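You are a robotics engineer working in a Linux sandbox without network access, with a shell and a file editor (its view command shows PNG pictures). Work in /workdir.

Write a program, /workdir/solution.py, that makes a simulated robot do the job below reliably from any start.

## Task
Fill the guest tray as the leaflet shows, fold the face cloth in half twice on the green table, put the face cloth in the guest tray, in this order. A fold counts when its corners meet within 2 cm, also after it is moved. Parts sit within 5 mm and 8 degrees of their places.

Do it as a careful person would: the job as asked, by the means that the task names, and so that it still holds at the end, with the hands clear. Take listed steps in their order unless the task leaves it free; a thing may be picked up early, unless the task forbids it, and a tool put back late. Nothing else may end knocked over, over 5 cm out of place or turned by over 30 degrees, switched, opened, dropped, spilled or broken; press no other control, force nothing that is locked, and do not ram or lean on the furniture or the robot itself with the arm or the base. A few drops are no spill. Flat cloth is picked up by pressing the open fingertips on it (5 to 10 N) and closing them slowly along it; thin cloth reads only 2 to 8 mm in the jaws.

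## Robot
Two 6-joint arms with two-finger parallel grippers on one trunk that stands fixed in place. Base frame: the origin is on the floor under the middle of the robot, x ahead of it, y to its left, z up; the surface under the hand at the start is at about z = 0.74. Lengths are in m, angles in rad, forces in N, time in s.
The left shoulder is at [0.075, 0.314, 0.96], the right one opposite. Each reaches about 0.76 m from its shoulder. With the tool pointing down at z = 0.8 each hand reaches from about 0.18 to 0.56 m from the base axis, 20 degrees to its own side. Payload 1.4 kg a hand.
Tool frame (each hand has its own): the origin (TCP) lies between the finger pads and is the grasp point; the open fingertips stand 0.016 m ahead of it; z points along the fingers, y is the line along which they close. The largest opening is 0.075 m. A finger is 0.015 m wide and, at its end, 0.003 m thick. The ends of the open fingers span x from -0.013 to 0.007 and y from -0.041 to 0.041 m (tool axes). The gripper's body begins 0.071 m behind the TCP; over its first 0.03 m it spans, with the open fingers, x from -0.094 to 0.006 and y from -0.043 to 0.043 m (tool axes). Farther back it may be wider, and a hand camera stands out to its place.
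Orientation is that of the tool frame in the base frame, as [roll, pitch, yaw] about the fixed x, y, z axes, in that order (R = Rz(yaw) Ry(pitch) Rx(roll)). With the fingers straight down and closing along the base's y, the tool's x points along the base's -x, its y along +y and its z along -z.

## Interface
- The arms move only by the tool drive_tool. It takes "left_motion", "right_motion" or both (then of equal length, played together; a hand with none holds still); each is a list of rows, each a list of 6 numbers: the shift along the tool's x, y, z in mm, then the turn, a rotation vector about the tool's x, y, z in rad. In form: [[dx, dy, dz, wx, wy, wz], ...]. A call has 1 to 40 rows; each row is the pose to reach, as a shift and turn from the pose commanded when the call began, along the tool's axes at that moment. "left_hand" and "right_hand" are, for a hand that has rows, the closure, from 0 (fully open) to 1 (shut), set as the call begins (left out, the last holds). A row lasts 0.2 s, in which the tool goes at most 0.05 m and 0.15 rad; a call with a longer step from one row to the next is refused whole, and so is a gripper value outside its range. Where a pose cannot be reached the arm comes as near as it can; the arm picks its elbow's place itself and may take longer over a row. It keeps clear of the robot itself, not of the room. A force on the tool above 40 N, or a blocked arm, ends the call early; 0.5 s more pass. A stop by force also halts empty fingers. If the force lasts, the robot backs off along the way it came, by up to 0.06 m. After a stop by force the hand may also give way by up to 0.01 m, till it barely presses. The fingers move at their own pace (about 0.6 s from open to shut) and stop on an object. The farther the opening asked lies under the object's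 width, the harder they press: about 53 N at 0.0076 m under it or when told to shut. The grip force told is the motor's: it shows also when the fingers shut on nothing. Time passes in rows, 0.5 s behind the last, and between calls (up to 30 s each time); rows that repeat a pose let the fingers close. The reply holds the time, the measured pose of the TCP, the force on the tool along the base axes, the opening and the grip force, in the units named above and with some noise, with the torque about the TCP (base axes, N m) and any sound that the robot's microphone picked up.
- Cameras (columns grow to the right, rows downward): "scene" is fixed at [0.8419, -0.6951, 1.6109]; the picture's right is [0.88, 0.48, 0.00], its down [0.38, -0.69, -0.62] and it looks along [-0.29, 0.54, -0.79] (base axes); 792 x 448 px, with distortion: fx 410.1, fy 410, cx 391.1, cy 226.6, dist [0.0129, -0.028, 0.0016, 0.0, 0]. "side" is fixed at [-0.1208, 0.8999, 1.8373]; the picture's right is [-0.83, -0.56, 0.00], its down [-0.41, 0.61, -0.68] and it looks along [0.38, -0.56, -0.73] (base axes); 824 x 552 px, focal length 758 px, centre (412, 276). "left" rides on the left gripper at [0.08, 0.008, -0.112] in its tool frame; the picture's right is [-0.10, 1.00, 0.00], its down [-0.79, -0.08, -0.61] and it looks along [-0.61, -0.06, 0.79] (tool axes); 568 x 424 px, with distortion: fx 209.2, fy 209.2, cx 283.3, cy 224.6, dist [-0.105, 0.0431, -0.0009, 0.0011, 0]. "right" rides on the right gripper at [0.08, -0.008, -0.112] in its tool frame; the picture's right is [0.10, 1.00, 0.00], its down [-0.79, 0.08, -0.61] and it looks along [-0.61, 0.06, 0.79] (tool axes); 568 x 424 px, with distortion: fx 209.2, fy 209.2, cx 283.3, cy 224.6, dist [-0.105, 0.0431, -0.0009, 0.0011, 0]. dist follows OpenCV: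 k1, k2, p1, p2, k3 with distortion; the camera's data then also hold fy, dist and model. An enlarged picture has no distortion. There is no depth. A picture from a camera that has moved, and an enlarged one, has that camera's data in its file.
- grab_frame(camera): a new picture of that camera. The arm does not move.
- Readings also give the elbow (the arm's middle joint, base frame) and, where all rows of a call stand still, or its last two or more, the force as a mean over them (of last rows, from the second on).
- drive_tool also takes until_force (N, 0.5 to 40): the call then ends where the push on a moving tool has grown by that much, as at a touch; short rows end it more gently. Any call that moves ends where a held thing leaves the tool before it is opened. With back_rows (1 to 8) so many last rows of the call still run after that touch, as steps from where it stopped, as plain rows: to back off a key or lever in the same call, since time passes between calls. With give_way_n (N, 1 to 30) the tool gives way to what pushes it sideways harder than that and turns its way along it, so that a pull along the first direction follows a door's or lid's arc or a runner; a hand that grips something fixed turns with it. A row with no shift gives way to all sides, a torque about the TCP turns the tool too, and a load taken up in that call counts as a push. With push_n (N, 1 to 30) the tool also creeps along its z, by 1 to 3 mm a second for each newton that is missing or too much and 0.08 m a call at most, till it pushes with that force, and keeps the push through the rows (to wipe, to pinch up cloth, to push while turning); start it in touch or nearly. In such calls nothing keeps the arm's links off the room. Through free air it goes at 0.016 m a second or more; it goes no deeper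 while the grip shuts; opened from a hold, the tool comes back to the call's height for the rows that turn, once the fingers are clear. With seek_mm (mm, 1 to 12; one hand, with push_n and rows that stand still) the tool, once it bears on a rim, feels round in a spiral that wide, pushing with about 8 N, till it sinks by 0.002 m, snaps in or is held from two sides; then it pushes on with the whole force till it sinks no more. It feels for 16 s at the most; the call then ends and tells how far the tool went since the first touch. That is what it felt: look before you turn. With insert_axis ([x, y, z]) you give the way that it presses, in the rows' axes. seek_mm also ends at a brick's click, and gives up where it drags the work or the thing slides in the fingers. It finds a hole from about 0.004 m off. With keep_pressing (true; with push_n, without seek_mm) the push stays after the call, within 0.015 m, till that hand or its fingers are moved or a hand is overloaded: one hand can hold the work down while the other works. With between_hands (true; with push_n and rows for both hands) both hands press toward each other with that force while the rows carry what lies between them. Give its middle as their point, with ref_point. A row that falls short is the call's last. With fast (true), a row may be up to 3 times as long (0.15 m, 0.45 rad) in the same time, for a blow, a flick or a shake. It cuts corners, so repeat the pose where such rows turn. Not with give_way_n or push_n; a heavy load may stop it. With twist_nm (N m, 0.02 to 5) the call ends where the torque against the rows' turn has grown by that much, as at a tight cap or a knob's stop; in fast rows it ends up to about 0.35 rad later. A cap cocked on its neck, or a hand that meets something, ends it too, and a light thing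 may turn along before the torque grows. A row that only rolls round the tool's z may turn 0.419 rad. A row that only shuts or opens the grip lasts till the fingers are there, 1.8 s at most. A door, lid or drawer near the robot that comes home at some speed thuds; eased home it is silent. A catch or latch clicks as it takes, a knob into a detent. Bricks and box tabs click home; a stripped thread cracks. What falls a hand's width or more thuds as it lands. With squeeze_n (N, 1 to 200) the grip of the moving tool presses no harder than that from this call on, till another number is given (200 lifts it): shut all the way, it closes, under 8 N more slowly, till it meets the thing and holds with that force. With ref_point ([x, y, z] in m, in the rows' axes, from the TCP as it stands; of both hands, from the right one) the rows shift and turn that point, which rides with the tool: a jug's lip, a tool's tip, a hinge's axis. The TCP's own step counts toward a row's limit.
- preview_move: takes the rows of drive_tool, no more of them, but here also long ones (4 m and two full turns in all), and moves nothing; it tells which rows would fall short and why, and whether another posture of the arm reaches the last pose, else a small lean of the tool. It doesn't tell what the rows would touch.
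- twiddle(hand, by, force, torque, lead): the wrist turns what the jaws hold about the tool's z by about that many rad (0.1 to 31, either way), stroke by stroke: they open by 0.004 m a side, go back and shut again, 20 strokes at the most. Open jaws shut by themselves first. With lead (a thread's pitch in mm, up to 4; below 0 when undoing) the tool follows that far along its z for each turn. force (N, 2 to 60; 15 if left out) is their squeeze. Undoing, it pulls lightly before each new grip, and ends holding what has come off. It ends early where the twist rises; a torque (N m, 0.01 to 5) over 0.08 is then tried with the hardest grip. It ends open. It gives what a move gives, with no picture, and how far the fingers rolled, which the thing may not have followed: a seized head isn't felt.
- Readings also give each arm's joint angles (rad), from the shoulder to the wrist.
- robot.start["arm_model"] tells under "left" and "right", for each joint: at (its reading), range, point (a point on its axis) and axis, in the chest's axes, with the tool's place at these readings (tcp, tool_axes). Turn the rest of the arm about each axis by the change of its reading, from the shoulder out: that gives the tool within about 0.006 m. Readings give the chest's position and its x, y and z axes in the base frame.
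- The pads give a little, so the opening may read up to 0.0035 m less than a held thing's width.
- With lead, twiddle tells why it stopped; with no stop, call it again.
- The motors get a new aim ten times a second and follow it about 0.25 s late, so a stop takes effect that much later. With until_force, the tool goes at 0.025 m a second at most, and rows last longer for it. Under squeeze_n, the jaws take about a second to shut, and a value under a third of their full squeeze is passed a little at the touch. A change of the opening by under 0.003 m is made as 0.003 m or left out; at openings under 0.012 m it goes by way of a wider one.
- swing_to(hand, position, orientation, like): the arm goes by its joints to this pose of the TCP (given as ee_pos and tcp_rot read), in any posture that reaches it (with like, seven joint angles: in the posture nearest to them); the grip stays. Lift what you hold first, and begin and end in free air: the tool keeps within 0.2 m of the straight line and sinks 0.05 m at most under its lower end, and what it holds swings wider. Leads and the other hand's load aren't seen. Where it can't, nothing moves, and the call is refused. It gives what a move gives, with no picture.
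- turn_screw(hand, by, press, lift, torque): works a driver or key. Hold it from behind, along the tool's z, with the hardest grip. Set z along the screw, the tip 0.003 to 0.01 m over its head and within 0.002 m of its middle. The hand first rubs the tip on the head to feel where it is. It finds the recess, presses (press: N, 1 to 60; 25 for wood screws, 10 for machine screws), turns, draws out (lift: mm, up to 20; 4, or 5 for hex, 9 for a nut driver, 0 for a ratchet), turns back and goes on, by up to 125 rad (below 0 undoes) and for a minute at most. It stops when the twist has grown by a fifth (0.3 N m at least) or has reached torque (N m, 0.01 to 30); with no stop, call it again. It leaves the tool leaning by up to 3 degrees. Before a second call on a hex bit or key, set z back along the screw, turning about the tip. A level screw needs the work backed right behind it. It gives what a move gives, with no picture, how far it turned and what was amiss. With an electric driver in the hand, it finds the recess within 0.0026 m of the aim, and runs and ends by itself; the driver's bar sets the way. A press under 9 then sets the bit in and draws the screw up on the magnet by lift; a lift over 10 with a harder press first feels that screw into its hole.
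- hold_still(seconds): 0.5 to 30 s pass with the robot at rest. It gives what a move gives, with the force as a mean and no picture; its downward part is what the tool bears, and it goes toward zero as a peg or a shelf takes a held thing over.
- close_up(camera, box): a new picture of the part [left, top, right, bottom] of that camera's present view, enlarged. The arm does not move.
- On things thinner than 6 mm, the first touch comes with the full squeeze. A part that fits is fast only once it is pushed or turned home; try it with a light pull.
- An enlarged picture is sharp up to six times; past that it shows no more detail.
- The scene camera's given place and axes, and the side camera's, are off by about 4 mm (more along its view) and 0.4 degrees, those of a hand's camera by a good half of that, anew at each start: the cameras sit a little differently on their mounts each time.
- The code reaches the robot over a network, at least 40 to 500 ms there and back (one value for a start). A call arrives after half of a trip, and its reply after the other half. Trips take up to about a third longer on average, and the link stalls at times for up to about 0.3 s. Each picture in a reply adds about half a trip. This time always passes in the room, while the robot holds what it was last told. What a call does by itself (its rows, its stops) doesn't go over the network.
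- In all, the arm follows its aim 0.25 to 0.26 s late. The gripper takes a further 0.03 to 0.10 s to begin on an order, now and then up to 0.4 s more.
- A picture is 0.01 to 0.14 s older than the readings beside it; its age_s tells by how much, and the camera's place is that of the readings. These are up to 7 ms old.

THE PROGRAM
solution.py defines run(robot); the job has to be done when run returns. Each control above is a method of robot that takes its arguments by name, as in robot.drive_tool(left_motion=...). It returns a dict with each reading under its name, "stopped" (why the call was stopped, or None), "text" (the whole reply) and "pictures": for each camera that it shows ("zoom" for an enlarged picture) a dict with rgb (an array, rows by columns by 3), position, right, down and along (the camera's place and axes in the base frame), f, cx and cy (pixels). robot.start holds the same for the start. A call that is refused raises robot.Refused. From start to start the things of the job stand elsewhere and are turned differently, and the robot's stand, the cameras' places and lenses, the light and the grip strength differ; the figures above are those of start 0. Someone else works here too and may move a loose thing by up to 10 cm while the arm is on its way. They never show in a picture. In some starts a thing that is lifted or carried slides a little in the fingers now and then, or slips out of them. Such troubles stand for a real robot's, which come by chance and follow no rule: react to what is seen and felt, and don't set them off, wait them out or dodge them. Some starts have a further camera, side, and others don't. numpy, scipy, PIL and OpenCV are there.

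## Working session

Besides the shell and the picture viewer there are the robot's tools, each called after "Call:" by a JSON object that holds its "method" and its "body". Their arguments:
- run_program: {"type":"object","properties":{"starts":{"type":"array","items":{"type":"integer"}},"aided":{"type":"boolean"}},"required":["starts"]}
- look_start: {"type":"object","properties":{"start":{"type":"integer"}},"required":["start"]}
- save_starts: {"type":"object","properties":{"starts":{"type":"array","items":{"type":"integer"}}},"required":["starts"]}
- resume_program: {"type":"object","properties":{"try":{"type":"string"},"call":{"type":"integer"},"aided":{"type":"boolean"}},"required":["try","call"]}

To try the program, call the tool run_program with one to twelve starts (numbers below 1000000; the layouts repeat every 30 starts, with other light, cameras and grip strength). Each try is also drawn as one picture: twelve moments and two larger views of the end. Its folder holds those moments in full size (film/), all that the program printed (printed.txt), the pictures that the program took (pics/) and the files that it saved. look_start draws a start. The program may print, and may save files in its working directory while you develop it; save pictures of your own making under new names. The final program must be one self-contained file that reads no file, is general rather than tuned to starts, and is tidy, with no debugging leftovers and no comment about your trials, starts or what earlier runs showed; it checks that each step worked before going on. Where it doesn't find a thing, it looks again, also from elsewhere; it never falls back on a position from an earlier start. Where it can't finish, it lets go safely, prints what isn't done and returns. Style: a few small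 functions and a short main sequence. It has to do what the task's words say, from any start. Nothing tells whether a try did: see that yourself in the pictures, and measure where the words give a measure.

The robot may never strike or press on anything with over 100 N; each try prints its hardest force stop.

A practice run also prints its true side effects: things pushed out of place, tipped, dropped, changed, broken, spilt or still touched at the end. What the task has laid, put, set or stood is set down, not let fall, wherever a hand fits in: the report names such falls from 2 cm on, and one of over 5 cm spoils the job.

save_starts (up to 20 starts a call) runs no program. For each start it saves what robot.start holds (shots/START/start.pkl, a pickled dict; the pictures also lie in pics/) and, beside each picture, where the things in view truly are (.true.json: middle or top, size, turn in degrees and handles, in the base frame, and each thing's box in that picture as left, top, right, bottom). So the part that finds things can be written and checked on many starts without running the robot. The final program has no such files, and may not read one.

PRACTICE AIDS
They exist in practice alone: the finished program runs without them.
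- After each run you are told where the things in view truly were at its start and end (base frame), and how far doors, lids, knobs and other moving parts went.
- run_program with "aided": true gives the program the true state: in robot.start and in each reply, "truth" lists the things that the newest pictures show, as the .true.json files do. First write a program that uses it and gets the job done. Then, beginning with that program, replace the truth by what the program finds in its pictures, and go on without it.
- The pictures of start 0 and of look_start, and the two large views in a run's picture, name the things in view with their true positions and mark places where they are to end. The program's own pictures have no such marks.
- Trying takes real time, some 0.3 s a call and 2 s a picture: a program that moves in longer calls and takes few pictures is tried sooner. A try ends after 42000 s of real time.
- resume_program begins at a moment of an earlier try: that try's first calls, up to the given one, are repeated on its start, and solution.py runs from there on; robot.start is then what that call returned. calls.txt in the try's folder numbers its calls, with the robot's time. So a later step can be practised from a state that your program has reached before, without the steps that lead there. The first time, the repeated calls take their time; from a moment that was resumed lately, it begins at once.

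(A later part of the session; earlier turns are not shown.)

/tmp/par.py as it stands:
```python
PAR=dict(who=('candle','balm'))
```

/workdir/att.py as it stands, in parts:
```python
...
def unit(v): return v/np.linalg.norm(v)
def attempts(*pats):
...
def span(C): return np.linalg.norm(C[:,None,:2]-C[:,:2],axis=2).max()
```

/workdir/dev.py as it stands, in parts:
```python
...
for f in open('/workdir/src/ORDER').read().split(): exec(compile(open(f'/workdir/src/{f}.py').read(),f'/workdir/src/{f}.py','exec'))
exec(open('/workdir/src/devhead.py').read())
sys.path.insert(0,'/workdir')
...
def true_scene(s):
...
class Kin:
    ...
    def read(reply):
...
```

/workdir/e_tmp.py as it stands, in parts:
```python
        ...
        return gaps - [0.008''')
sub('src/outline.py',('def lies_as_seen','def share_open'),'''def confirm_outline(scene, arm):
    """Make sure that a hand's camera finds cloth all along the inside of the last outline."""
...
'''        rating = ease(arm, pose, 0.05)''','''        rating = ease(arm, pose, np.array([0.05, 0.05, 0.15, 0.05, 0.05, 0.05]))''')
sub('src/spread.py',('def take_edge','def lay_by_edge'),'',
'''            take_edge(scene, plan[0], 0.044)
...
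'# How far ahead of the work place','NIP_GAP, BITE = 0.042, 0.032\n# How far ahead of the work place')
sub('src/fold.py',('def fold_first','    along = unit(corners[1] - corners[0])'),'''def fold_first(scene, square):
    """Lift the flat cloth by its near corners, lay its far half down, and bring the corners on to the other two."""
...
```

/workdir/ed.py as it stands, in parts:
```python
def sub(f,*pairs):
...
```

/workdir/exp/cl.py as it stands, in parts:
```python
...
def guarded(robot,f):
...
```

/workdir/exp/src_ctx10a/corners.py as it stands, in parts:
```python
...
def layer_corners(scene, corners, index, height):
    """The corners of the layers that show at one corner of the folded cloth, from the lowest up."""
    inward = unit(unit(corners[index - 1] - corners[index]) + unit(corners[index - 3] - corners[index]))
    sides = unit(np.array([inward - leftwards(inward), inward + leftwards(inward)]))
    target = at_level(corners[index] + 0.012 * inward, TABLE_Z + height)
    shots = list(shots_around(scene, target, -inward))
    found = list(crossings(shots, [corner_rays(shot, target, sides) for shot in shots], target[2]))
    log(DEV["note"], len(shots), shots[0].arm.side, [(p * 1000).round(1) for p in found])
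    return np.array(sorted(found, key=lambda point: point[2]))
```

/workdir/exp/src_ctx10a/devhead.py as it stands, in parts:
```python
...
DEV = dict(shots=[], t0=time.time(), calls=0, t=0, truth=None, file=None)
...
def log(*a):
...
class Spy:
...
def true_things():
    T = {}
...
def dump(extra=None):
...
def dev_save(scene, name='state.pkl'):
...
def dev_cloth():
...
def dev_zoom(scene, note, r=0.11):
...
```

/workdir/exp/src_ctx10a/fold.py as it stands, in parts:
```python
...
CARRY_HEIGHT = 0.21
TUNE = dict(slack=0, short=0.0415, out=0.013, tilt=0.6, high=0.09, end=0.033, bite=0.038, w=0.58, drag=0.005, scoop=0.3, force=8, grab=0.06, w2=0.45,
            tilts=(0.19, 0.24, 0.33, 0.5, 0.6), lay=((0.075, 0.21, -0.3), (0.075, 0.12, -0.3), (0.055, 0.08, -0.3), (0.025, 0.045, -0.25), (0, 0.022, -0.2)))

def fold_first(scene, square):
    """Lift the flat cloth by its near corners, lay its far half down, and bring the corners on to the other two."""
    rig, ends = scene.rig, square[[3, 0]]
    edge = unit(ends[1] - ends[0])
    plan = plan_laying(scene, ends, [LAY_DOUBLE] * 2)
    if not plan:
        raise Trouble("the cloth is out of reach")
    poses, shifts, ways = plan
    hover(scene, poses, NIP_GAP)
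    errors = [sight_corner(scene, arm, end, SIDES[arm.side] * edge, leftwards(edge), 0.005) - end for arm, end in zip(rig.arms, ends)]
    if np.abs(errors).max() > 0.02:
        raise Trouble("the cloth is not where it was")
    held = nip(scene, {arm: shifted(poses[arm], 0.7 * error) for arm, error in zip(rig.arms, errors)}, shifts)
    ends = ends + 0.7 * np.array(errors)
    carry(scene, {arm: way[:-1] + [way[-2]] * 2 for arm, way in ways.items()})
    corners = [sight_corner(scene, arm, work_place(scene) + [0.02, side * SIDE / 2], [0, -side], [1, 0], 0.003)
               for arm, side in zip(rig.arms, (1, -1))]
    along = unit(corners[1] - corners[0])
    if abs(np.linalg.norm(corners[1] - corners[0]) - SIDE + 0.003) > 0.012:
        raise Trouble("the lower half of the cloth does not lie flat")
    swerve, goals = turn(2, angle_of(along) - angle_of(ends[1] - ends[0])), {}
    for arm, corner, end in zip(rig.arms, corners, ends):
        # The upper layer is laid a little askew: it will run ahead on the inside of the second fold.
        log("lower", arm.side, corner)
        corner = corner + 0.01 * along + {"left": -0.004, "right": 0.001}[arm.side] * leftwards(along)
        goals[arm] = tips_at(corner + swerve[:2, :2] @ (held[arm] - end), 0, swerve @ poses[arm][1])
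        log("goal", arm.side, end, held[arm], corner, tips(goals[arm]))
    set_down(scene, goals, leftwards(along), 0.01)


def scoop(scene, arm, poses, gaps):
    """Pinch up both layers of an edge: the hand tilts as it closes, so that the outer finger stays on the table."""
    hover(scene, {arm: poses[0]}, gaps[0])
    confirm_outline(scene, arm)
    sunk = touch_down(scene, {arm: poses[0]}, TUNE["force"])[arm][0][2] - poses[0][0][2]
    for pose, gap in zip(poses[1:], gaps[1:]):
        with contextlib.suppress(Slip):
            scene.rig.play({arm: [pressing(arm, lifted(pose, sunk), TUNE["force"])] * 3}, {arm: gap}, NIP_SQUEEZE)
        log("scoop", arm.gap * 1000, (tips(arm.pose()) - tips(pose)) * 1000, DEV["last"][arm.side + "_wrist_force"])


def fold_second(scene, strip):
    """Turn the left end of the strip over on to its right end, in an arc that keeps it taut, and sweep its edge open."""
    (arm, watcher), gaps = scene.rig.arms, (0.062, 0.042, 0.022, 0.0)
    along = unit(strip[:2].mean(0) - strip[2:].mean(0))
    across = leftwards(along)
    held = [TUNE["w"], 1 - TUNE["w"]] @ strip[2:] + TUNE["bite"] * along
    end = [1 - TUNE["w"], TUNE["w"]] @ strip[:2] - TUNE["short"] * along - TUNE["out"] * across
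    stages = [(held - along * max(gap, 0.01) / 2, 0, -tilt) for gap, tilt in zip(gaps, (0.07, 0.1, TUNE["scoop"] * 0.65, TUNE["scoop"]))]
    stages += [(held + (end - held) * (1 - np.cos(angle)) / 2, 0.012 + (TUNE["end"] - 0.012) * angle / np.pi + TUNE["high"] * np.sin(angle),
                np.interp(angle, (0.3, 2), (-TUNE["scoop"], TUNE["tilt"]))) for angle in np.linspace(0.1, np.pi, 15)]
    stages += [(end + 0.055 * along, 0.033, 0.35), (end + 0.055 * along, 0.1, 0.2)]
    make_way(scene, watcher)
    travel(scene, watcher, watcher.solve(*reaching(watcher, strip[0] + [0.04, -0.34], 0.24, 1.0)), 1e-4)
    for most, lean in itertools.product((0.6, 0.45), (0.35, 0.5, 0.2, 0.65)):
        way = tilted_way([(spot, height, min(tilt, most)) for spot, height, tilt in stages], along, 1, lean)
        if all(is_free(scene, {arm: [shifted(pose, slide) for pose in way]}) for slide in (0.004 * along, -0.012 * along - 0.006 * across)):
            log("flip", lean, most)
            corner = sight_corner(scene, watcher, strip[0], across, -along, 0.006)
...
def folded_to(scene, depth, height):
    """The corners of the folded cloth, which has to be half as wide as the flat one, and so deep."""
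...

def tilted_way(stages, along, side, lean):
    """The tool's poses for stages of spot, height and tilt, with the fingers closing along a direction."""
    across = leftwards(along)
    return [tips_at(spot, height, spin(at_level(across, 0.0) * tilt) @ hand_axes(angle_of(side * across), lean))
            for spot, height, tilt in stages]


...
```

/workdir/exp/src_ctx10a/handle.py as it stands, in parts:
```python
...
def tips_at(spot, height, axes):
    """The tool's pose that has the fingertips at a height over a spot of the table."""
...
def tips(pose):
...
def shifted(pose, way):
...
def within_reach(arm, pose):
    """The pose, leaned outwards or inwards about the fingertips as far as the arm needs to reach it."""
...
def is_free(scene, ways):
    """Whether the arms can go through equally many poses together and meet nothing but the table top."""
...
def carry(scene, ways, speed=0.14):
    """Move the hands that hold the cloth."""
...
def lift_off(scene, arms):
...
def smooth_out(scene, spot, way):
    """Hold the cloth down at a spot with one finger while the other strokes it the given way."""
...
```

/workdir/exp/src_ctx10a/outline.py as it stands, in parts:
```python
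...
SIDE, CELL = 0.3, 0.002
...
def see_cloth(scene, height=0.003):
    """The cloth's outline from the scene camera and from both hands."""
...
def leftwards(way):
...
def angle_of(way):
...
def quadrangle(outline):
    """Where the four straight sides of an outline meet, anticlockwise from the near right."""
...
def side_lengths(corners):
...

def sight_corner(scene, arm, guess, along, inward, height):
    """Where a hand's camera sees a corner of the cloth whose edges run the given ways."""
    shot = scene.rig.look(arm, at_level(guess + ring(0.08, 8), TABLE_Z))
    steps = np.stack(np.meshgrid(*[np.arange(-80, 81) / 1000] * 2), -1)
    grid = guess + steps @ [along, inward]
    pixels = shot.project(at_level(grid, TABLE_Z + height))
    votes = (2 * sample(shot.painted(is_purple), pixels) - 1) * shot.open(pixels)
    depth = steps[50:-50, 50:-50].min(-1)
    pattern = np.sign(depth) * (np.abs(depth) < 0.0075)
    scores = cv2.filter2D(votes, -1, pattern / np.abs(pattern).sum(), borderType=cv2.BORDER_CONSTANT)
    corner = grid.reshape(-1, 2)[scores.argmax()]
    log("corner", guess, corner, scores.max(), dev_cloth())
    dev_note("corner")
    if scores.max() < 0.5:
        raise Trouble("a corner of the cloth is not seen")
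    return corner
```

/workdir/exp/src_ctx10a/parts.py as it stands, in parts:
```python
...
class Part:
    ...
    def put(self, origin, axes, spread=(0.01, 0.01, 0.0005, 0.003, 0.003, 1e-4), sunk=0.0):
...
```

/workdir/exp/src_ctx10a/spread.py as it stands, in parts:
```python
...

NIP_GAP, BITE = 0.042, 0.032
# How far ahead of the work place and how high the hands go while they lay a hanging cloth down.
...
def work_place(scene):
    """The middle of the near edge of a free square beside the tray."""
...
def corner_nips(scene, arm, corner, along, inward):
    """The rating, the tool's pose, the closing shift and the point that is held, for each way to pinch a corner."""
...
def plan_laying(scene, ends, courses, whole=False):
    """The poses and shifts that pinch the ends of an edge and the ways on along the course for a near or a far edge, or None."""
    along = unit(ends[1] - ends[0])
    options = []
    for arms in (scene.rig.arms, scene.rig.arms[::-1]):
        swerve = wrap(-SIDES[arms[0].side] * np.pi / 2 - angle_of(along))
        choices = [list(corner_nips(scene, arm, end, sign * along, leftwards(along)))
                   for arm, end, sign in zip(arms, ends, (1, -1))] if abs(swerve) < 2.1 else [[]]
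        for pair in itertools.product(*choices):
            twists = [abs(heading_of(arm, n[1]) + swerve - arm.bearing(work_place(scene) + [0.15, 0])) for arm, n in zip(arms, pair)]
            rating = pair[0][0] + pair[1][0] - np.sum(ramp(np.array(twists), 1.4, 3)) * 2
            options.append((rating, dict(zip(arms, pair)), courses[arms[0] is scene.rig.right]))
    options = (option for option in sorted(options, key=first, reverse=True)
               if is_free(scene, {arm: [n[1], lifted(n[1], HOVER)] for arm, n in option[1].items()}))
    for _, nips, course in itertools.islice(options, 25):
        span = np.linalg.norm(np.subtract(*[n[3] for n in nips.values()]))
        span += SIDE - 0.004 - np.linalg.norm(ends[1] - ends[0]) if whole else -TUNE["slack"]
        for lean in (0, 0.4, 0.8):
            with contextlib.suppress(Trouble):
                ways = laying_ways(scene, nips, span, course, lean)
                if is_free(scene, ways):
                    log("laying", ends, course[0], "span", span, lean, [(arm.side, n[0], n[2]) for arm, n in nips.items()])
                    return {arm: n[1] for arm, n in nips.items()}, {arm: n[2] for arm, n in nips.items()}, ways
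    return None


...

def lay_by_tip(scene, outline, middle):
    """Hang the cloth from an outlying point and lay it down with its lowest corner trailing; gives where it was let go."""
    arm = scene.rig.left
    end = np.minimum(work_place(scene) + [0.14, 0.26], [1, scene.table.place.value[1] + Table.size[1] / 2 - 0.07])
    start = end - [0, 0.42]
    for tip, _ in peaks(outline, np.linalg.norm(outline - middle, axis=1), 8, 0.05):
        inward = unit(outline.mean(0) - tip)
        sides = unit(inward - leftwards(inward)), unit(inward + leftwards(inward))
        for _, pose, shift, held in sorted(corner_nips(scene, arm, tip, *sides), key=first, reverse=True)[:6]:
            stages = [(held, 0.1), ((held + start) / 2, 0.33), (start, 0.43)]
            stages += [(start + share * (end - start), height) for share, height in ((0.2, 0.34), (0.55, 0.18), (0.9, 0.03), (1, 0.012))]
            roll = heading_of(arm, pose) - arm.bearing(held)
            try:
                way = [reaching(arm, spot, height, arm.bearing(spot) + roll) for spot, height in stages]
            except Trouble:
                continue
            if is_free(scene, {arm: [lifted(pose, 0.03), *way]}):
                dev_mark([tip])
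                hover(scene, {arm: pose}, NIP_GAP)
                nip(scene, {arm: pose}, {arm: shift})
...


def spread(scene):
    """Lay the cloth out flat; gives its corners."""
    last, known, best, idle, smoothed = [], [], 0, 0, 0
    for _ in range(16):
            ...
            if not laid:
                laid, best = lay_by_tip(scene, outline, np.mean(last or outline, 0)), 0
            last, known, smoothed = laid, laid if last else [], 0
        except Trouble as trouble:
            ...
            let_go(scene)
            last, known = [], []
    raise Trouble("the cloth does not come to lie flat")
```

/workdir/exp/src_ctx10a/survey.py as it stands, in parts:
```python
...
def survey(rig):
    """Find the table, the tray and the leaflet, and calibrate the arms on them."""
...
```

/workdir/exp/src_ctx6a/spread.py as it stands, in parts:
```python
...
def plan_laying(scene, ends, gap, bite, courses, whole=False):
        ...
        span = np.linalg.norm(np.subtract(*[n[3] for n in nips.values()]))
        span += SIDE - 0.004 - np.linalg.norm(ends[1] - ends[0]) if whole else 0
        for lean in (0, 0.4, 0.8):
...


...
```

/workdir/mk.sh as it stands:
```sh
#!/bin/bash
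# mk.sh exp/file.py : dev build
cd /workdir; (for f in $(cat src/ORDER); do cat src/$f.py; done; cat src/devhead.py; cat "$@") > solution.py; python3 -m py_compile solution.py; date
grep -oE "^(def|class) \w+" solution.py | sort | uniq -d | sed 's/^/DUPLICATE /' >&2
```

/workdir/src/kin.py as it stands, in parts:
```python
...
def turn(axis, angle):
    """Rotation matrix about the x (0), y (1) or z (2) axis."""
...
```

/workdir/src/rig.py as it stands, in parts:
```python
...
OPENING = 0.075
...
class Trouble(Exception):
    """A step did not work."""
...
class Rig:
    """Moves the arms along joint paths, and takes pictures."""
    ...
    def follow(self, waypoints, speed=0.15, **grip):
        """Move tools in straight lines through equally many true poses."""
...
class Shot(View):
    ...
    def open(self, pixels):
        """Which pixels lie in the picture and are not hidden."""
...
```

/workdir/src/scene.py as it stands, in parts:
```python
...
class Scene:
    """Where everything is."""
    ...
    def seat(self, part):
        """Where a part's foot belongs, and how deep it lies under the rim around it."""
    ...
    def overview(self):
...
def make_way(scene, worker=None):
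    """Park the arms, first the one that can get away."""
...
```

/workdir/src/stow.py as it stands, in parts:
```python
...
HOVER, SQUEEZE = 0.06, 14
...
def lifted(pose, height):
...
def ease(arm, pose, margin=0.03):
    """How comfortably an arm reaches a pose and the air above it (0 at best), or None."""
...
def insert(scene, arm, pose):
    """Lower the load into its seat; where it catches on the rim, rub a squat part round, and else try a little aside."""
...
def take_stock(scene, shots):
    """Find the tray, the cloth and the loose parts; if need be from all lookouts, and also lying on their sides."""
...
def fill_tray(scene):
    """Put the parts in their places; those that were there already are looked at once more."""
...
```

```bash
cd /workdir && cat att.py f7.py; python3 f7.py '059_*' '061_*' 2>&1 | cut -c1-220 | head -30
```

```text
import sys,re,glob,numpy as np
np.set_printoptions(precision=1,suppress=True,linewidth=200)
def cl(line): return np.array(eval(re.search(r'\[\[\[.*?\]\]',line).group(0)[1:]),float)
def unit(v): return v/np.linalg.norm(v)
def attempts(*pats):
  A=[]
  for d in sorted(sum([glob.glob(f'/workdir/runs/{a}') for a in pats],[])):
    try: L=open(d+'/log.txt').read().split('\n')
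    except FileNotFoundError: continue
    a={}; tune={}
    for l in L:
        m=re.match(r'\[c(\d+) t(\d+) p(-?\d+)\] (\S+)(.*)',l)
        if not m: continue
        c,t,p,tag,rest=m.groups()
        if tag=='TUNE': tune=eval(rest[:rest.index('}')+1])
        elif tag=='FLAT': a=dict(run=d.split('/')[-1],c=int(c),Q=[],scoop=[],**tune); A.append(a)
        elif tag=='shut' and a and 'nip' not in a: a['nip']=[float(x) for x in re.findall(r'\[([\d.]+), \[',l)]
        elif tag=='FOLD1':
            C=cl(l); o=np.argsort(C[:,1]); r,lf=o[:2],o[2:]
            best=min([(C[i,2]+C[j,2],i,j) for i in r for j in lf if (i-j)%2==1] or [(0,r[0],lf[0])]); L1,L4=best[1:]; L2=r.sum()-L1; L3=lf.sum()-L4
            a['order']=[L1,L2,L3,L4]; a['F1']=C[a['order']]
        elif tag in('FOLD2','LAID') and 'order' in a: a[{'FOLD2':'F2','LAID':'LD'}[tag]]=cl(l)[a['order']]
        elif tag=='folded' and a: a['Q'].append(np.array(eval(re.search(r'\[\[.*?\]\]',rest).group(0)))*1000)
        elif tag=='scoop' and a: a['scoop'].append(float(rest.split()[0]))
        elif tag in('held','carried') and 'how' in a and 'LD' not in a: a.setdefault('mid',[]).append((tag,cl(l)[a['order']],int(p)))
        elif tag in('slide1','slide2') and a: a[tag]=np.array(eval(rest))*1000
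        elif re.fullmatch(r'C\d',tag) and a: a[tag]=np.array(eval(rest.split(None,2)[2]),float).reshape(-1,3)-[0,0,740]
        elif tag=='held' and 'F1' in a and 'F2' not in a: a['H']=cl(l)[a['order']]; a['Hp']=int(p); a['tip']=np.array(eval(re.search(r'\] \[\[(\[[-\d., ]+\]), ([\d.]+)',l).group(1))); a['hg']=float(re.search(r'\] \[\[(\[[-\d., ]+\]), ([\d.]+)',l).group(2))*1000
        elif tag=='flip' and a: a['flip']=rest
        elif tag=='grab' and a: a['how']=rest
        elif tag=='bay' and a: a['along']=np.array(eval(re.search(r'\[.*?\]',rest).group(0)))
  return A
def frame(along): return np.array([[along[1],-along[0]],along]).T
def span(C): return np.linalg.norm(C[:,None,:2]-C[:,:2],axis=2).max()
from att import *
for d in sorted(sum([glob.glob(f'runs/{a}') for a in sys.argv[1:]],[])):
    on=False
    try: L=open(d+'/log.txt')
    except: continue
    for l in L:
        m=re.match(r'\[c(\d+) t\d+ p(-?\d+)\] (\S+) (.*)',l)
        if not m: continue
        if m[3]=='grab': on=True; out=f'{d[6:8]}_{d[14:]} c{m[1]} {m[4]}:'
        if on and m[3]=='scoop':
            g,e,f=re.match(r'(\S+) (\[.*?\]) ?(.*)',m[4]).groups(); e,f=eval(e),eval(f or "[0,0,0]"); out+=f' {float(g):.0f}({e[1]:.0f},{e[2]:.0f}){f[2]:.0f}N'
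        if on and m[3] in('held','TROUBLE'): on=False; print(out,m[3][0])
59_1 c456 -1 0.05: 60(-10,1)0N 42(-13,0)0N 27(-14,1)0N 14(-8,-0)0N h
59_1 c663 -1 0.05: 59(-11,-0)0N 41(-13,-0)0N 27(-17,0)0N 10(-7,0)0N h
59_1 c888 -1 0.05: 59(-10,1)0N 41(-13,0)0N 27(-14,1)0N 15(-5,-0)0N h
59_14 c365 -1 0.05: 57(-2,-2)0N 42(-6,-2)0N 28(-8,-2)0N 13(6,-3)0N h
59_19 c592 -1 0.05: 57(-18,-0)0N 43(-22,-0)0N 28(-25,-1)0N 15(-16,-2)0N h
59_19 c804 -1 0.05: 60(-4,-0)0N 40(-4,0)0N 27(-8,1)0N 13(-6,-2)0N h
59_19 c1047 -1 0.05: 57(-9,-0)0N 41(-12,-1)0N 27(-18,-1)0N 13(-10,-1)0N h
59_21 c354 -1 0.05: 57(-8,0)0N 42(-12,1)0N 27(-18,0)0N 14(-12,-2)0N h
59_21 c555 -1 0.05: 59(-9,0)0N 41(-12,0)0N 26(-15,-0)0N 14(-10,-1)0N h
59_21 c741 -1 0.05: 59(-10,-0)0N 40(-13,-0)0N 26(-16,-0)0N 12(-12,0)0N h
59_21 c939 -1 0.05: 56(-8,-1)0N 42(-10,-0)0N 27(-15,-1)0N 16(-14,-3)0N h
59_3 c403 -1 0.05: 59(-8,-0)0N 41(-12,0)0N 27(-16,0)0N T
59_3 c631 -1 0.05: 59(-9,0)0N 41(-12,0)0N 27(-16,0)0N 10(-8,-1)0N h
59_3 c866 -1 0.05: 56(-10,-0)0N 41(-14,0)0N 27(-18,-0)0N 15(-12,-2)0N h
59_5 c455 -1 0.05: 58(-10,-1)0N 41(-13,-1)0N 28(-15,-1)0N 15(-8,-3)0N h
59_5 c636 -1 0.05: 58(-14,-2)0N 41(-21,-2)0N 27(-23,-1)0N 17(-21,-3)0N h
61_10 c363 -1 0.05: 56(-7,-1)7N 42(-10,-1)10N 26(-13,-1)9N 15(-7,-3)10N h
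61_10 c788 -1 0.05: 58(-9,-1)8N 42(-10,-1)10N 26(-13,0)2N 16(-5,-1)10N h
61_11 c511 -1 0.05: 58(-11,0)6N 40(-14,1)3N 28(-17,0)9N 16(-16,1)5N h
61_11 c819 -1 0.05: 56(-7,0)4N 42(-13,1)6N 28(-18,1)3N 16(-15,2)5N h
61_2 c353 -1 0.05: 56(-9,1)8N 40(-12,-0)6N 26(-16,0)10N 14(-12,1)5N h
61_2 c740 -1 0.05: 57(-9,1)6N 42(-14,1)8N 28(-21,0)10N 19(-18,1)4N h
61_2 c1141 -1 0.05: 56(-10,0)6N 41(-14,-0)8N 27(-19,0)10N 15(-14,0)6N h
61_20 c733 -1 0.28: 56(-9,0)6N 42(-15,0)10N 28(-19,0)11N 12(-15,1)4N h
61_20 c1055 -1 0.28: 58(-13,0)8N 40(-16,0)4N 28(-19,1)11N 15(-17,1)5N h
61_28 c455 -1 0.05: 56(-8,-2)7N 41(-12,-3)7N 28(-18,-2)9N 13(-11,-0)5N h
61_28 c727 1 0.05: 58(-11,-3)4N 40(-14,-3)9N 28(-17,-3)12N 16(-14,-2)6N h
61_28 c1003 1 0.05: 57(-11,-3)7N 41(-15,-3)9N 27(-18,-3)13N T
61_4 c606 -1 0.05: 56(-8,-1)6N 42(-13,-1)8N 28(-16,-1)11N 15(-11,-3)12N h
61_4 c942 -1 0.05: 57(-9,-1)5N 41(-13,-1)5N 28(-16,-1)10N 16(-12,-4)11N h
```

```bash
cd /workdir && cat > f8.py <<'E'
from att import *
def local(Q,C):
    i=np.linalg.norm(Q-C[:,:2].mean(0),axis=1).argmin(); Q=np.roll(Q,-i,0)
    x=unit(Q[2]-Q[3]); y=unit(Q[2]-Q[1]); x=unit(x+np.array([y[1],-y[0]])); y=np.array([-x[1],x[0]])
    return np.c_[(C[:,:2]-(Q[1]+Q[2])/2)@x,(C[:,:2]-(Q[2]+Q[3])/2)@y]
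D=[]
for a in attempts(*sys.argv[1:]):
    if 'LD' in a and len(a['Q'])>2:
        b,c=local(a['Q'][1],a['F2']),local(a['Q'][2],a['LD']); print(a['run'],'gap %.0f'%a['scoop'][-1],'span %.0f>%.0f'%(span(a['F2']),span(a['LD'])),(c-b).round().astype(int).tolist())
        if a['scoop'][-1]>14.4: D.append(c-b)
print(len(D),np.mean(D,0).round(1).tolist(),np.std(D,0).round(1).tolist())
E
python3 f8.py '059_*' '061_*'; cat vw.py | head -30; ls runs/061_*/shots.pkl runs/059*/shots.pkl
```

```text
059_start1 gap 14 span 16>18 [[-4, -5], [3, -4], [-2, 1], [0, 4]]
059_start1 gap 10 span 16>14 [[9, -4], [6, 7], [5, 9], [10, -2]]
059_start1 gap 15 span 13>15 [[0, -5], [6, 2], [2, 6], [1, 9]]
059_start14 gap 13 span 30>26 [[30, -13], [10, 10], [3, 11], [0, 12]]
059_start19 gap 15 span 23>19 [[-4, 1], [-1, 5], [0, 8], [3, 4]]
059_start19 gap 13 span 29>22 [[15, -4], [2, 5], [0, 10], [4, 5]]
059_start19 gap 13 span 27>25 [[9, -11], [12, 0], [10, 4], [16, 0]]
059_start21 gap 14 span 34>26 [[10, -4], [4, 11], [-2, 10], [-4, 2]]
059_start21 gap 14 span 26>74 [[-13, 34], [23, -25], [8, -8], [6, -7]]
059_start21 gap 12 span 28>27 [[17, -2], [22, -7], [17, -4], [18, 1]]
059_start21 gap 16 span 13>16 [[-9, 20], [-7, 6], [-5, 13], [-3, 9]]
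059_start3 gap 10 span 37>48 [[-18, 22], [-6, 10], [3, -3], [1, -3]]
059_start3 gap 15 span 25>26 [[2, -3], [5, -5], [2, 1], [3, 3]]
059_start5 gap 15 span 13>25 [[-3, 0], [-1, -7], [-7, 10], [-5, 12]]
059_start5 gap 17 span 18>19 [[-2, -5], [-1, -6], [-8, 6], [-3, 4]]
061_start10 gap 15 span 24>27 [[2, -11], [-4, 11], [-4, 12], [-5, 9]]
061_start10 gap 16 span 19>32 [[2, -13], [-4, 4], [-6, 5], [-15, 8]]
061_start11 gap 16 span 25>27 [[3, 14], [-4, 12], [1, 15], [1, 15]]
061_start11 gap 16 span 16>24 [[10, 1], [0, 27], [-3, 17], [1, 11]]
061_start2 gap 14 span 28>34 [[-4, -6], [-11, 3], [-9, 7], [-5, 5]]
061_start2 gap 19 span 28>33 [[-2, -2], [-2, -6], [-6, -1], [-1, -3]]
061_start2 gap 15 span 12>13 [[-5, 10], [-7, 13], [-11, 15], [-8, 15]]
061_start20 gap 12 span 28>32 [[-4, 23], [5, 0], [6, -3], [1, 0]]
061_start20 gap 15 span 16>18 [[-6, -8], [-2, 10], [-5, 11], [-4, 11]]
061_start28 gap 13 span 40>42 [[13, 11], [4, 14], [-5, 14], [6, 16]]
061_start28 gap 16 span 10>15 [[-5, 23], [-6, 18], [-8, 13], [-8, 12]]
061_start4 gap 15 span 23>26 [[-2, 10], [-7, 10], [-5, 10], [-3, 14]]
061_start4 gap 16 span 11>15 [[0, -4], [-2, 4], [-3, 4], [-6, 11]]
061_start4 gap 15 span 12>16 [[-3, -4], [3, -4], [-2, 4], [-1, 7]]
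061_start8 gap 13 span 14>37 [[3, 1], [6, -9], [-15, 10], [-12, 4]]
17 [[-1.2, 1.3], [-2.0, 5.4], [-3.9, 8.8], [-3.1, 8.8]] [[4.2, 10.0], [3.9, 9.2], [3.6, 4.9], [4.5, 4.6]]
exec(open('/workdir/dev.py').read())
run,cols,W=sys.argv[1],int(sys.argv[2]),int(sys.argv[3]); S,X=load('runs/'+run)
keys=sys.argv[4:]; ims=[]
for i,s in enumerate(S):
    if not keys or str(i) in keys or s.note in keys:
        im=cv2.resize(s.rgb,(W,int(W*.62)),interpolation=cv2.INTER_AREA); cv2.putText(im,f'{i} {s.note}',(4,14),0,.45,(255,255,255)); ims.append(im)
sheet(ims,cols=cols)
runs/059_start1/shots.pkl
runs/059_start14/shots.pkl
runs/059_start19/shots.pkl
runs/059_start21/shots.pkl
runs/059_start3/shots.pkl
runs/059_start5/shots.pkl
runs/061_start0/shots.pkl
runs/061_start11/shots.pkl
runs/061_start20/shots.pkl
runs/061_start8/shots.pkl
```

```bash
cd /workdir && python3 vw.py 061_start11 5 380 held carried LAID FOLD2 && python3 -c "
import cv2; print(cv2.imread('v/s.png').shape)"
```

```text
(705, 1900, 3)
```

View /workdir/v/s.png

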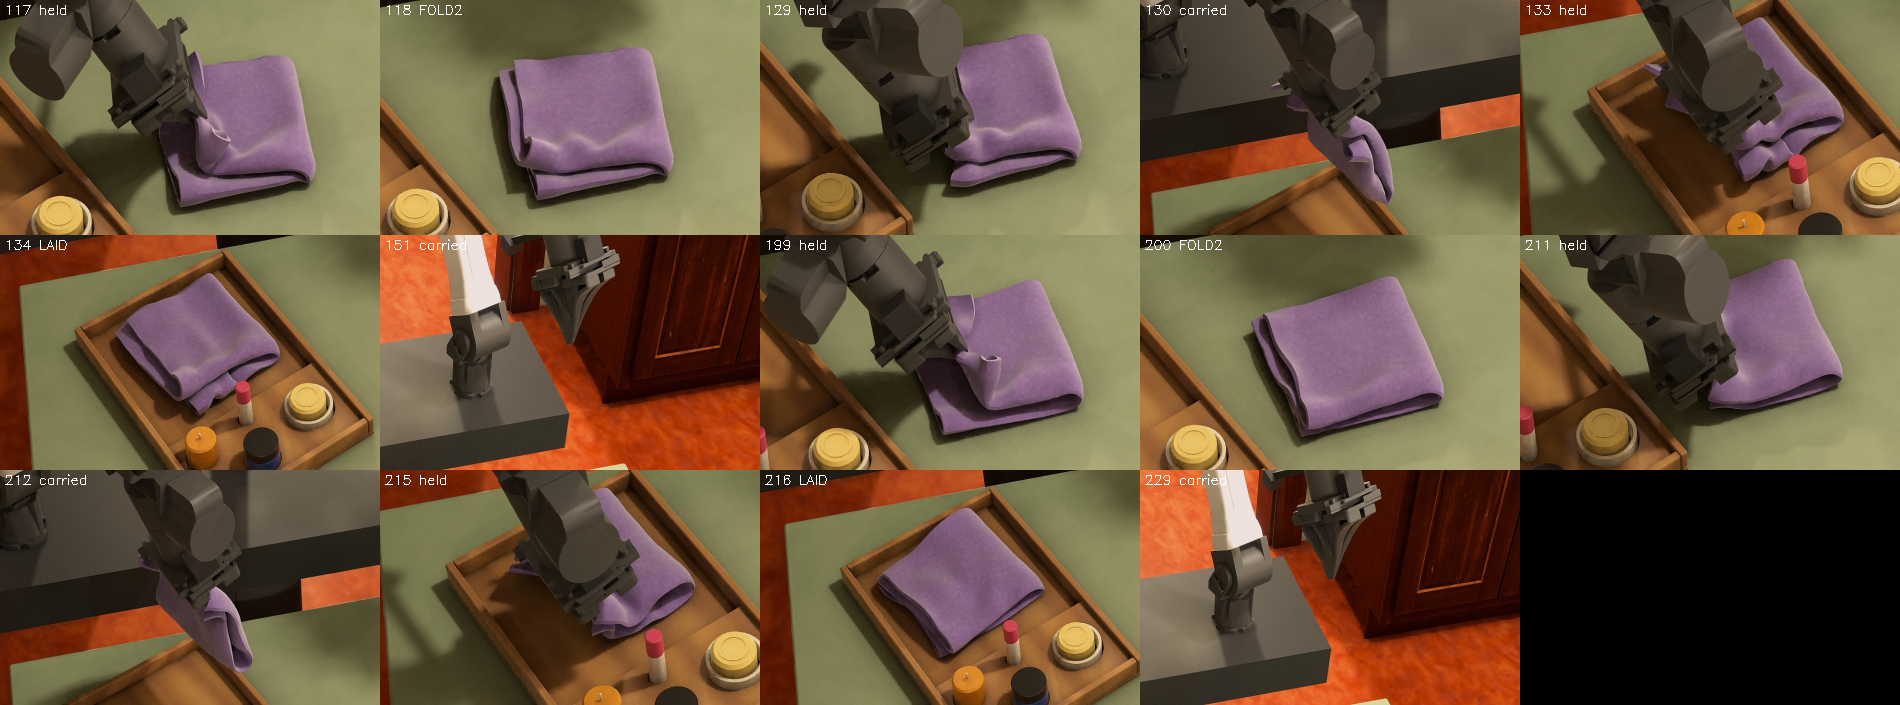

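```bash
cd /workdir && cat > /tmp/t.py <<'E'
import sys; sys.path.insert(0,'/workdir')
from att import *
R=[]
for a in attempts('061_*'):
    if 'C0' in a and 'C1' in a:
        F=a['F1']; R.append([*(F[1]-F[0])[:2],*(F[2]-F[3])[:2],len(a['C0']),len(a['C1'])])
R=np.array(R); print(R[np.argsort(R[:,4])].astype(int).tolist())
E
python3 /tmp/t.py; cat kin3.py
```

```text
[[2, 0, -57, 31, 1, 1], [-1, -6, -6, -14, 1, 2], [-5, -2, -18, -12, 1, 3], [-1, -5, -10, -12, 1, 2], [3, -3, -5, -18, 1, 4], [-1, -3, -8, -12, 1, 2], [4, -8, -11, -14, 1, 2], [0, -1, -15, -6, 2, 2], [12, -7, 1, -14, 2, 3], [10, -3, -7, -14, 2, 3], [3, -8, -14, -17, 2, 2], [22, -4, -7, -19, 2, 3], [8, 1, -9, -9, 2, 2], [8, -6, -11, -17, 3, 2], [7, 4, -1, -13, 3, 2], [-19, 6, -23, -10, 3, 3], [8, -8, -9, -17, 3, 2], [4, -6, -4, -13, 3, 2], [11, -4, 0, -16, 4, 2]]
exec(open('/workdir/dev.py').read())
import multiprocessing as mp
def one(s):
    sc=true_scene(s); sc.heap=None; rig=sc.rig; out=[s]
    for p in sc.parts: p.put(sc.seat(p)[0],np.eye(3)); p.stowed=True
    def play(paths,gaps=None,squeeze=None):
        for a,p in paths.items(): a.goal=a.q=np.array(p[-1])
        for a,g in (gaps or {}).items(): a.gap=max(g,.005)
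    rig.play=play; rig.rest=lambda *a:0; rig.look=lambda arm=None,*a:arm; DEV['last']={'left_wrist_force':0,'right_wrist_force':0}; DEV['note']=''
    G=globals(); G['confirm_outline']=lambda *a:0; G['sight_corner']=lambda sc,a,g,*r:g; sc.find_tray_again=lambda *a:1
    G['log']=lambda *a: out.append(fmt(a[1:3])) if a[0] in('flip','grab') else 0
    def count(Q,i): inward=unit(unit(Q[i-1]-Q[i])+unit(Q[i-3]-Q[i])); S=list(shots_around(sc,at_level(Q[i]+.012*inward,.755),-inward)); out.append(f'{len(S)}{S[0].side[0]}')
    try:
        w=work_place(sc)+[.025,0]; Q=w+np.array([[0,-.148],[.148,-.148],[.148,.148],[0,.148]])
        count(Q,3); count(Q,0); fold_second(sc,Q); make_way(sc); Q[2:,1]-=.148; count(Q,0)
        way=put_in_bay(sc,Q); make_way(sc); out.append(round(np.degrees(wrap(angle_of(-way)-np.pi/4))))
        Q=sc.tray.world([*Tray.bay,0])[:2]+.105*np.array([way,leftwards(way),-way,-leftwards(way)]); count(Q,0); count(Q,1)
        sc.outline=Q; take_from_bay(sc); out.append((tips(rig.right.pose())-at_level(work_place(sc),.74)).round(2)); make_way(sc)
    except Trouble as t: out+=[t,DEV.get('why')]
    return ' '.join(map(str,out))
with mp.Pool(2) as p: print('\n'.join(p.map(one,range(30))))
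```

```bash
cd /workdir && python3 - <<'E'
from ed import sub
sub('src/outline.py',
'def sight_corner(scene, arm, guess, along, inward, height):','def sight_corner(scene, arm, guess, along, inward, height, least=0.5):',
'scores.max() < 0.5:','scores.max() < least:')
sub('src/spread.py','NIP_GAP, BITE = 0.042, 0.032','NIP_GAP, BITE = 0.045, 0.035',
' if whole else -TUNE["slack"]',' if whole else 0',
'def lay_by_tip(scene, outline, middle):','def lay_by_tip(scene, outline, middle, depth):',
'corner_nips(scene, arm, tip, *sides), key','corner_nips(scene, arm, tip + depth * inward, *sides), key',
'last, known, best, idle, smoothed = [], [], 0, 0, 0','last, known, best, idle, smoothed, misses = [], [], 0, 0, 0, 0',
'np.mean(last or outline, 0)), 0','np.mean(last or outline, 0), 0.012 * (misses % 4)), 0',
'last, known, smoothed = laid, laid if last else [], 0','last, known, smoothed, misses = laid, laid if last else [], 0, 0',
'            last, known = [], []\n','            last, known, misses = [], [], misses + 1\n')
sub('src/corners.py',
'    return np.array(sorted(found, key=lambda point: point[2]))\n',
'''    return np.reshape(sorted(found, key=lambda point: point[2]), (-1, 3))


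def span_of(points):
    """The largest level distance between two of the points."""
    return np.linalg.norm(points[:, None, :2] - points[:, :2], axis=2).max()


def middle_of(points):
    return (points.min(0) + points.max(0))[:2] / 2
''')
sub('src/fold.py',
('def fold_first','    """Lift the flat'),
'''def lay_lower_half(scene, ways):
    """Lay down the lower half of the hanging cloth, anew if its hem is tucked under; gives its two corners."""
    for attempt in range(3):
        carry(scene, {arm: (way[13:5:-3] if attempt else way[:5]) + way[5:-1] + [way[-2]] * 2 for arm, way in ways.items()})
        with contextlib.suppress(Trouble):
            corners = [sight_corner(scene, arm, work_place(scene) + [0.02, side * SIDE / 2], [0, -side], [1, 0], 0.003, 0.75)
                       for arm, side in zip(scene.rig.arms, (1, -1))]
            if abs(np.linalg.norm(corners[1] - corners[0]) - SIDE + 0.003) < 0.012:
                return corners
        log("RELAY")
    raise Trouble("the lower half of the cloth does not lie flat")


def fold_first(scene, square):
''',
('    carry(scene, {arm: way[:-1] + [way[-2]] * 2 for arm, way in ways.items()})\n    corners = [sight_corner(scene, arm, work_place(scene) + [0.02, side * SIDE / 2], [0, -side], [1, 0], 0.003)\n','    swerve, goals'),
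'''    corners = lay_lower_half(scene, ways)
    along = unit(corners[1] - corners[0])
''',
' + {"left": -0.004, "right": 0.001}[arm.side] * leftwards(along)','',
'''    for pose, gap in zip(poses[1:], gaps[1:]):
''','''    for pose, gap in zip(poses[1:], gaps[1:]):
''',
'lifted(pose, sunk), TUNE["force"])] * 3}','lifted(pose, sunk), 8 if gap else 6)] * 3}',
'{arm: poses[0]}, TUNE["force"])','{arm: poses[0]}, 8)',
'def fold_second(scene, strip):','def fold_second(scene, strip, left, right):',
('    held = [TUNE["w"], 1','    stages = [(held - along * max(gap, 0.01)'),
'''    held, end = left + 0.079 * across + 0.0325 * along, right + 0.072 * across - 0.038 * along
''',
'(0.07, 0.1, TUNE["scoop"] * 0.65, TUNE["scoop"])','(0.07, 0.1, 0.195, 0.3)',
'0.012 + (TUNE["end"] - 0.012) * angle / np.pi + TUNE["high"] * np.sin(angle)','0.012 + 0.021 * angle / np.pi + 0.09 * np.sin(angle)',
'(-TUNE["scoop"], TUNE["tilt"])','(-0.3, 0.6)',
'def tilted_way(','''def fold_twice(scene):
    """Spread the cloth and fold it, looking at the corners after the first fold; gives the packet's corners."""
    square = spread(scene)
    log("FLAT", dev_cloth())
    fold_first(scene, square)
    dev_parked_zoom(scene, "FOLD1")
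    strip = folded_to(scene, SIDE, 0.006)
    ends = []
    for index, count in ((3, 2), (0, 1)):
        DEV["note"] = "C1" if index else "C0"
        ends.append(layer_corners(scene, strip, index, 0.008))
        if len(ends[-1]) < count or span_of(ends[-1]) > TUNE["strip"]:
            raise Trouble("the corners of the first fold do not meet")
    fold_second(scene, strip, *map(middle_of, ends))
    dev_parked_zoom(scene, "FOLD2")
    return folded_to(scene, SIDE / 2, 0.012)


def tilted_way(''',
'TUNE = dict(slack=0, short=0.0415, out=0.013, tilt=0.6, high=0.09, end=0.033, bite=0.038, w=0.58, drag=0.005, scoop=0.3, force=8, grab=0.06, w2=0.45,','TUNE = dict(strip=0.0185, drag=0.005, grab=0.06, w2=0.45,')
open('src/devhead.py','a').write('''def dev_parked_zoom(scene, note):
    make_way(scene); dev_zoom(scene, note, .16 if note == 'FOLD1' else .12)
''')
E
cat > exp/v3.py <<'E'
EDGE=((.075,.21,-.3),(.075,.12,-.3),(.055,.08,-.3),(.025,.045,-.25),(0,.022,-.2))
EDGE2=((.085,.21,-.55),(.085,.13,-.55),(.06,.085,-.55),(.03,.048,-.55),(0,.022,-.55))
DIAG=((.11,.21,-.5),(.11,.16,-.5),(.085,.11,-.5),(.045,.055,-.5),(0,.022,-.45))
VARS=dict(V1=('right',[.55,.45,0,0],.06,EDGE),V1t=('right',[.3,.7,0,0],.06,EDGE2),V2=('left',[0,0,.5,.5],.05,EDGE2),V4=('right',[0,1,0,0],.07,DIAG),V7=('right',[0,0,0,1],.07,DIAG),V9=('left',[0,0,.75,.25],.05,DIAG))
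def plan_variant(scene,Q,name):
    side,w,grab,lay=VARS[name]; arm=getattr(scene.rig,side); gaps=(OPENING,.058,.042,.028,0.); edge=w@Q
    along=unit(Q.mean(0)-(np.array(w)>0)@Q/np.count_nonzero(w)); held=edge+grab*along-(.008*along if np.count_nonzero(w)==1 else 0)
    stages=[(held-along*max(g,.018)*np.cos(t)/2,.007,-t) for g,t in zip(gaps,TUNE['tilts'])]
    swerve=turn(2,np.pi/2-angle_of(Q[2:].mean(0)-Q[:2].mean(0)))[:2,:2]; along2=swerve@along; end=work_place(scene)+[.11,-.04]+swerve@(held-Q.mean(0))-.009*along2
    opts=[]
    for s,lean in itertools.product((1,-1),(.05,-.2,.28,-.42,.5)):
        poses=tilted_way(stages,along,s,lean)
        way=[tips_at(tips(poses[-1])[:2]+.03*along,h,poses[-1][1]) for h in (.09,.21)]+tilted_way([(end+b*along2,h,t) for b,h,t in lay],along2,s,lean)
        with contextlib.suppress(Trouble):
            way[:4]=[within_reach(arm,p) for p in way[:4]]
            if is_free(scene,{arm:[lifted(poses[0],HOVER),*poses,*way]}): opts.append(((ease(arm,way[-1]) or -3)-lean**2,poses,way,s,lean))
    return opts and (arm,gaps,along2,*max(opts,key=first)[1:])
def variant(scene,Q,name):
    plan=plan_variant(scene,Q,name)
    if not plan: return log('NOPLAN',name,DEV.get('why'))
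    arm,gaps,along,poses,way,s,lean=plan; log('VAR',name,s,lean,Q,dev_cloth())
    scoop(scene,arm,poses,gaps); carry(scene,{arm:way[:3]},.1); log('HANG',arm.gap,dev_cloth())
    carry(scene,{arm:way[3:]+way[-1:]},.07); dev_zoom(scene,'held',.14)
    for gap in (.035,.055,OPENING): scene.rig.follow({arm:[shifted(way[-1],-along*(gap-.015)/2)]*2},gaps={arm:gap})
    lift_off(scene,[arm]); dev_parked_zoom(scene,name); return True
def true_span(): return span_of(np.array(true_things()['cloth']['own_corners']))
E
cat > exp/m3.py <<'E'
def series(scene,rng,k):
    Q=fold_twice(scene); dev_save(scene,f'packet{k}.pkl')
    for name in [*rng.permutation(PAR['who']),*rng.permutation(PAR['who'])]:
        if true_span()>.036 or time.time()-DEV['t0']>(PAR['limit']+22)*60: break
        if not variant(scene,Q,name): continue
        Q=quadrangle(see_cloth(scene,.012)); log('AFTER',Q)
        if name=='V1' and true_span()<.036:
            way=unit(Q[0]-Q[3]); smooth_out(scene,Q[0]-.09*way+.035*unit(Q[1]-Q[0]),way); dev_parked_zoom(scene,'IRON'); Q=quadrangle(see_cloth(scene,.012))
        if np.abs(side_lengths(Q)-.152).max()>.03: break
def run(robot):
    rig=Rig(Spy(robot)); rng=np.random.default_rng(int(abs(rig.lenses['scene'].position[0])*1e5)+PAR.get('seed',0)); scene=None
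    try:
        table,tray,leaflet,shots=survey(rig)
        scene=Scene(rig,table,tray,leaflet)
        for s in shots: s.screen=leaflet
        take_stock(scene,[scene.overview(),shots[2],shots[4],shots[9],shots[11],shots[17]])
        fill_tray(scene); TUNE['strip']=.027
        for k in range(20):
            if time.time()-DEV['t0']>PAR['limit']*60: break
            guarded(scene,series,rng,k)
        make_way(scene)
    except Exception:
        log(traceback.format_exc()); print(traceback.format_exc()[-200:])
    finally:
        DEV['shots']=[s for s in DEV['shots'] if str(s['note'] if isinstance(s,dict) else getattr(s,'note',''))[:1] in('V','h','I','F','s','c')]
        dump(scene and dict(table=scene.table.place.value,tray=scene.tray.place.value,leaflet=scene.leaflet.place.value))
E
cat > /tmp/t.py <<'E'
exec(open('/workdir/dev.py').read()); exec(open('/workdir/exp/v3.py').read())
import multiprocessing as mp
def one(s):
    sc=true_scene(s); sc.heap=None; out=[s]
    for p in sc.parts: p.put(sc.seat(p)[0],np.eye(3)); p.stowed=True
    Q=work_place(sc)+[.11,-.04]+.077*np.array([[-1,-1],[1,-1],[1,1],[-1,1]])
    for d in ([0,0],[-.01,-.035]): out+=[(p[-2:] if (p:=plan_variant(sc,Q+d,n)) else 'NO') for n in VARS]+['|']
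    return ' '.join(map(str,out)).replace(', ',',')
with mp.Pool(2) as p: print('\n'.join(p.map(one,[0,1,2,3,4,5,7,9,12,13,16,17])))
E
python3 /tmp/t.py
```

```text
0 (-1,0.05) (-1,0.05) (1,0.05) (-1,0.28) NO (1,0.05) | (-1,0.05) (-1,0.05) (1,0.05) (-1,0.28) (1,0.5) (1,0.05) |
1 (-1,0.05) (-1,0.05) (1,0.05) (-1,0.28) (1,0.28) (1,0.05) | (-1,0.05) (-1,0.05) (1,0.05) (-1,0.28) (1,0.28) (1,0.05) |
2 (-1,0.28) (-1,0.05) (1,0.05) (-1,0.5) NO (1,0.05) | (-1,0.28) (-1,0.05) (1,0.05) (-1,0.5) NO (1,0.05) |
3 (-1,0.05) (-1,0.05) (1,0.05) (-1,0.28) (1,0.5) (1,0.05) | (-1,0.05) (-1,0.05) (1,0.05) (-1,0.28) (1,0.5) (1,0.05) |
4 (-1,0.05) (-1,0.05) (1,0.05) (-1,0.28) (1,0.5) (1,0.05) | (-1,0.05) (-1,0.05) (1,0.05) (-1,0.28) (1,0.5) (1,0.05) |
5 (-1,0.05) (-1,0.05) (1,0.05) (-1,0.28) (1,0.5) (1,0.05) | (-1,0.05) (-1,0.05) (1,0.05) (-1,0.28) (1,0.5) (1,0.05) |
7 (-1,0.05) (-1,0.05) (1,0.05) (-1,0.28) NO (1,0.05) | (-1,0.05) (-1,0.05) (1,0.05) (-1,0.28) (1,0.5) (1,0.05) |
9 (-1,0.05) (-1,0.05) (1,0.05) (-1,0.28) NO (1,0.05) | (-1,0.05) (-1,0.05) (1,0.05) (-1,0.28) (1,0.28) (1,0.05) |
12 (-1,0.05) (-1,0.05) (1,0.05) (-1,0.28) NO (1,0.05) | (-1,0.05) (-1,0.05) (1,0.05) (-1,0.28) (1,0.28) (1,0.05) |
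13 (-1,0.05) (-1,0.05) (1,0.05) (-1,0.28) (1,0.5) (1,0.05) | (-1,0.05) (-1,0.05) (1,0.05) (-1,0.28) (1,0.5) (1,0.05) |
16 (-1,0.05) (-1,0.05) (1,0.05) (-1,0.28) (1,0.28) (1,0.05) | (-1,0.05) (-1,0.05) (1,0.05) (-1,0.28) (1,0.28) (1,0.05) |
17 (-1,0.05) (-1,0.05) (1,0.05) (-1,0.5) (1,0.5) (1,0.05) | (-1,0.05) (-1,0.05) (1,0.05) (-1,0.5) (1,0.5) (1,0.05) |
```

```bash
cd /workdir
cat > m3.sh <<'E'
#!/bin/bash
cd /workdir; echo "PAR=dict($1)" > /tmp/par.py; ./mk.sh /tmp/par.py exp/cyc.py exp/v3.py exp/m3.py
E
chmod +x m3.sh; ./m3.sh "limit=9,who=('V1','V1t','V2','V4','V7','V9')"
```

```text
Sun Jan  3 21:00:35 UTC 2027
```

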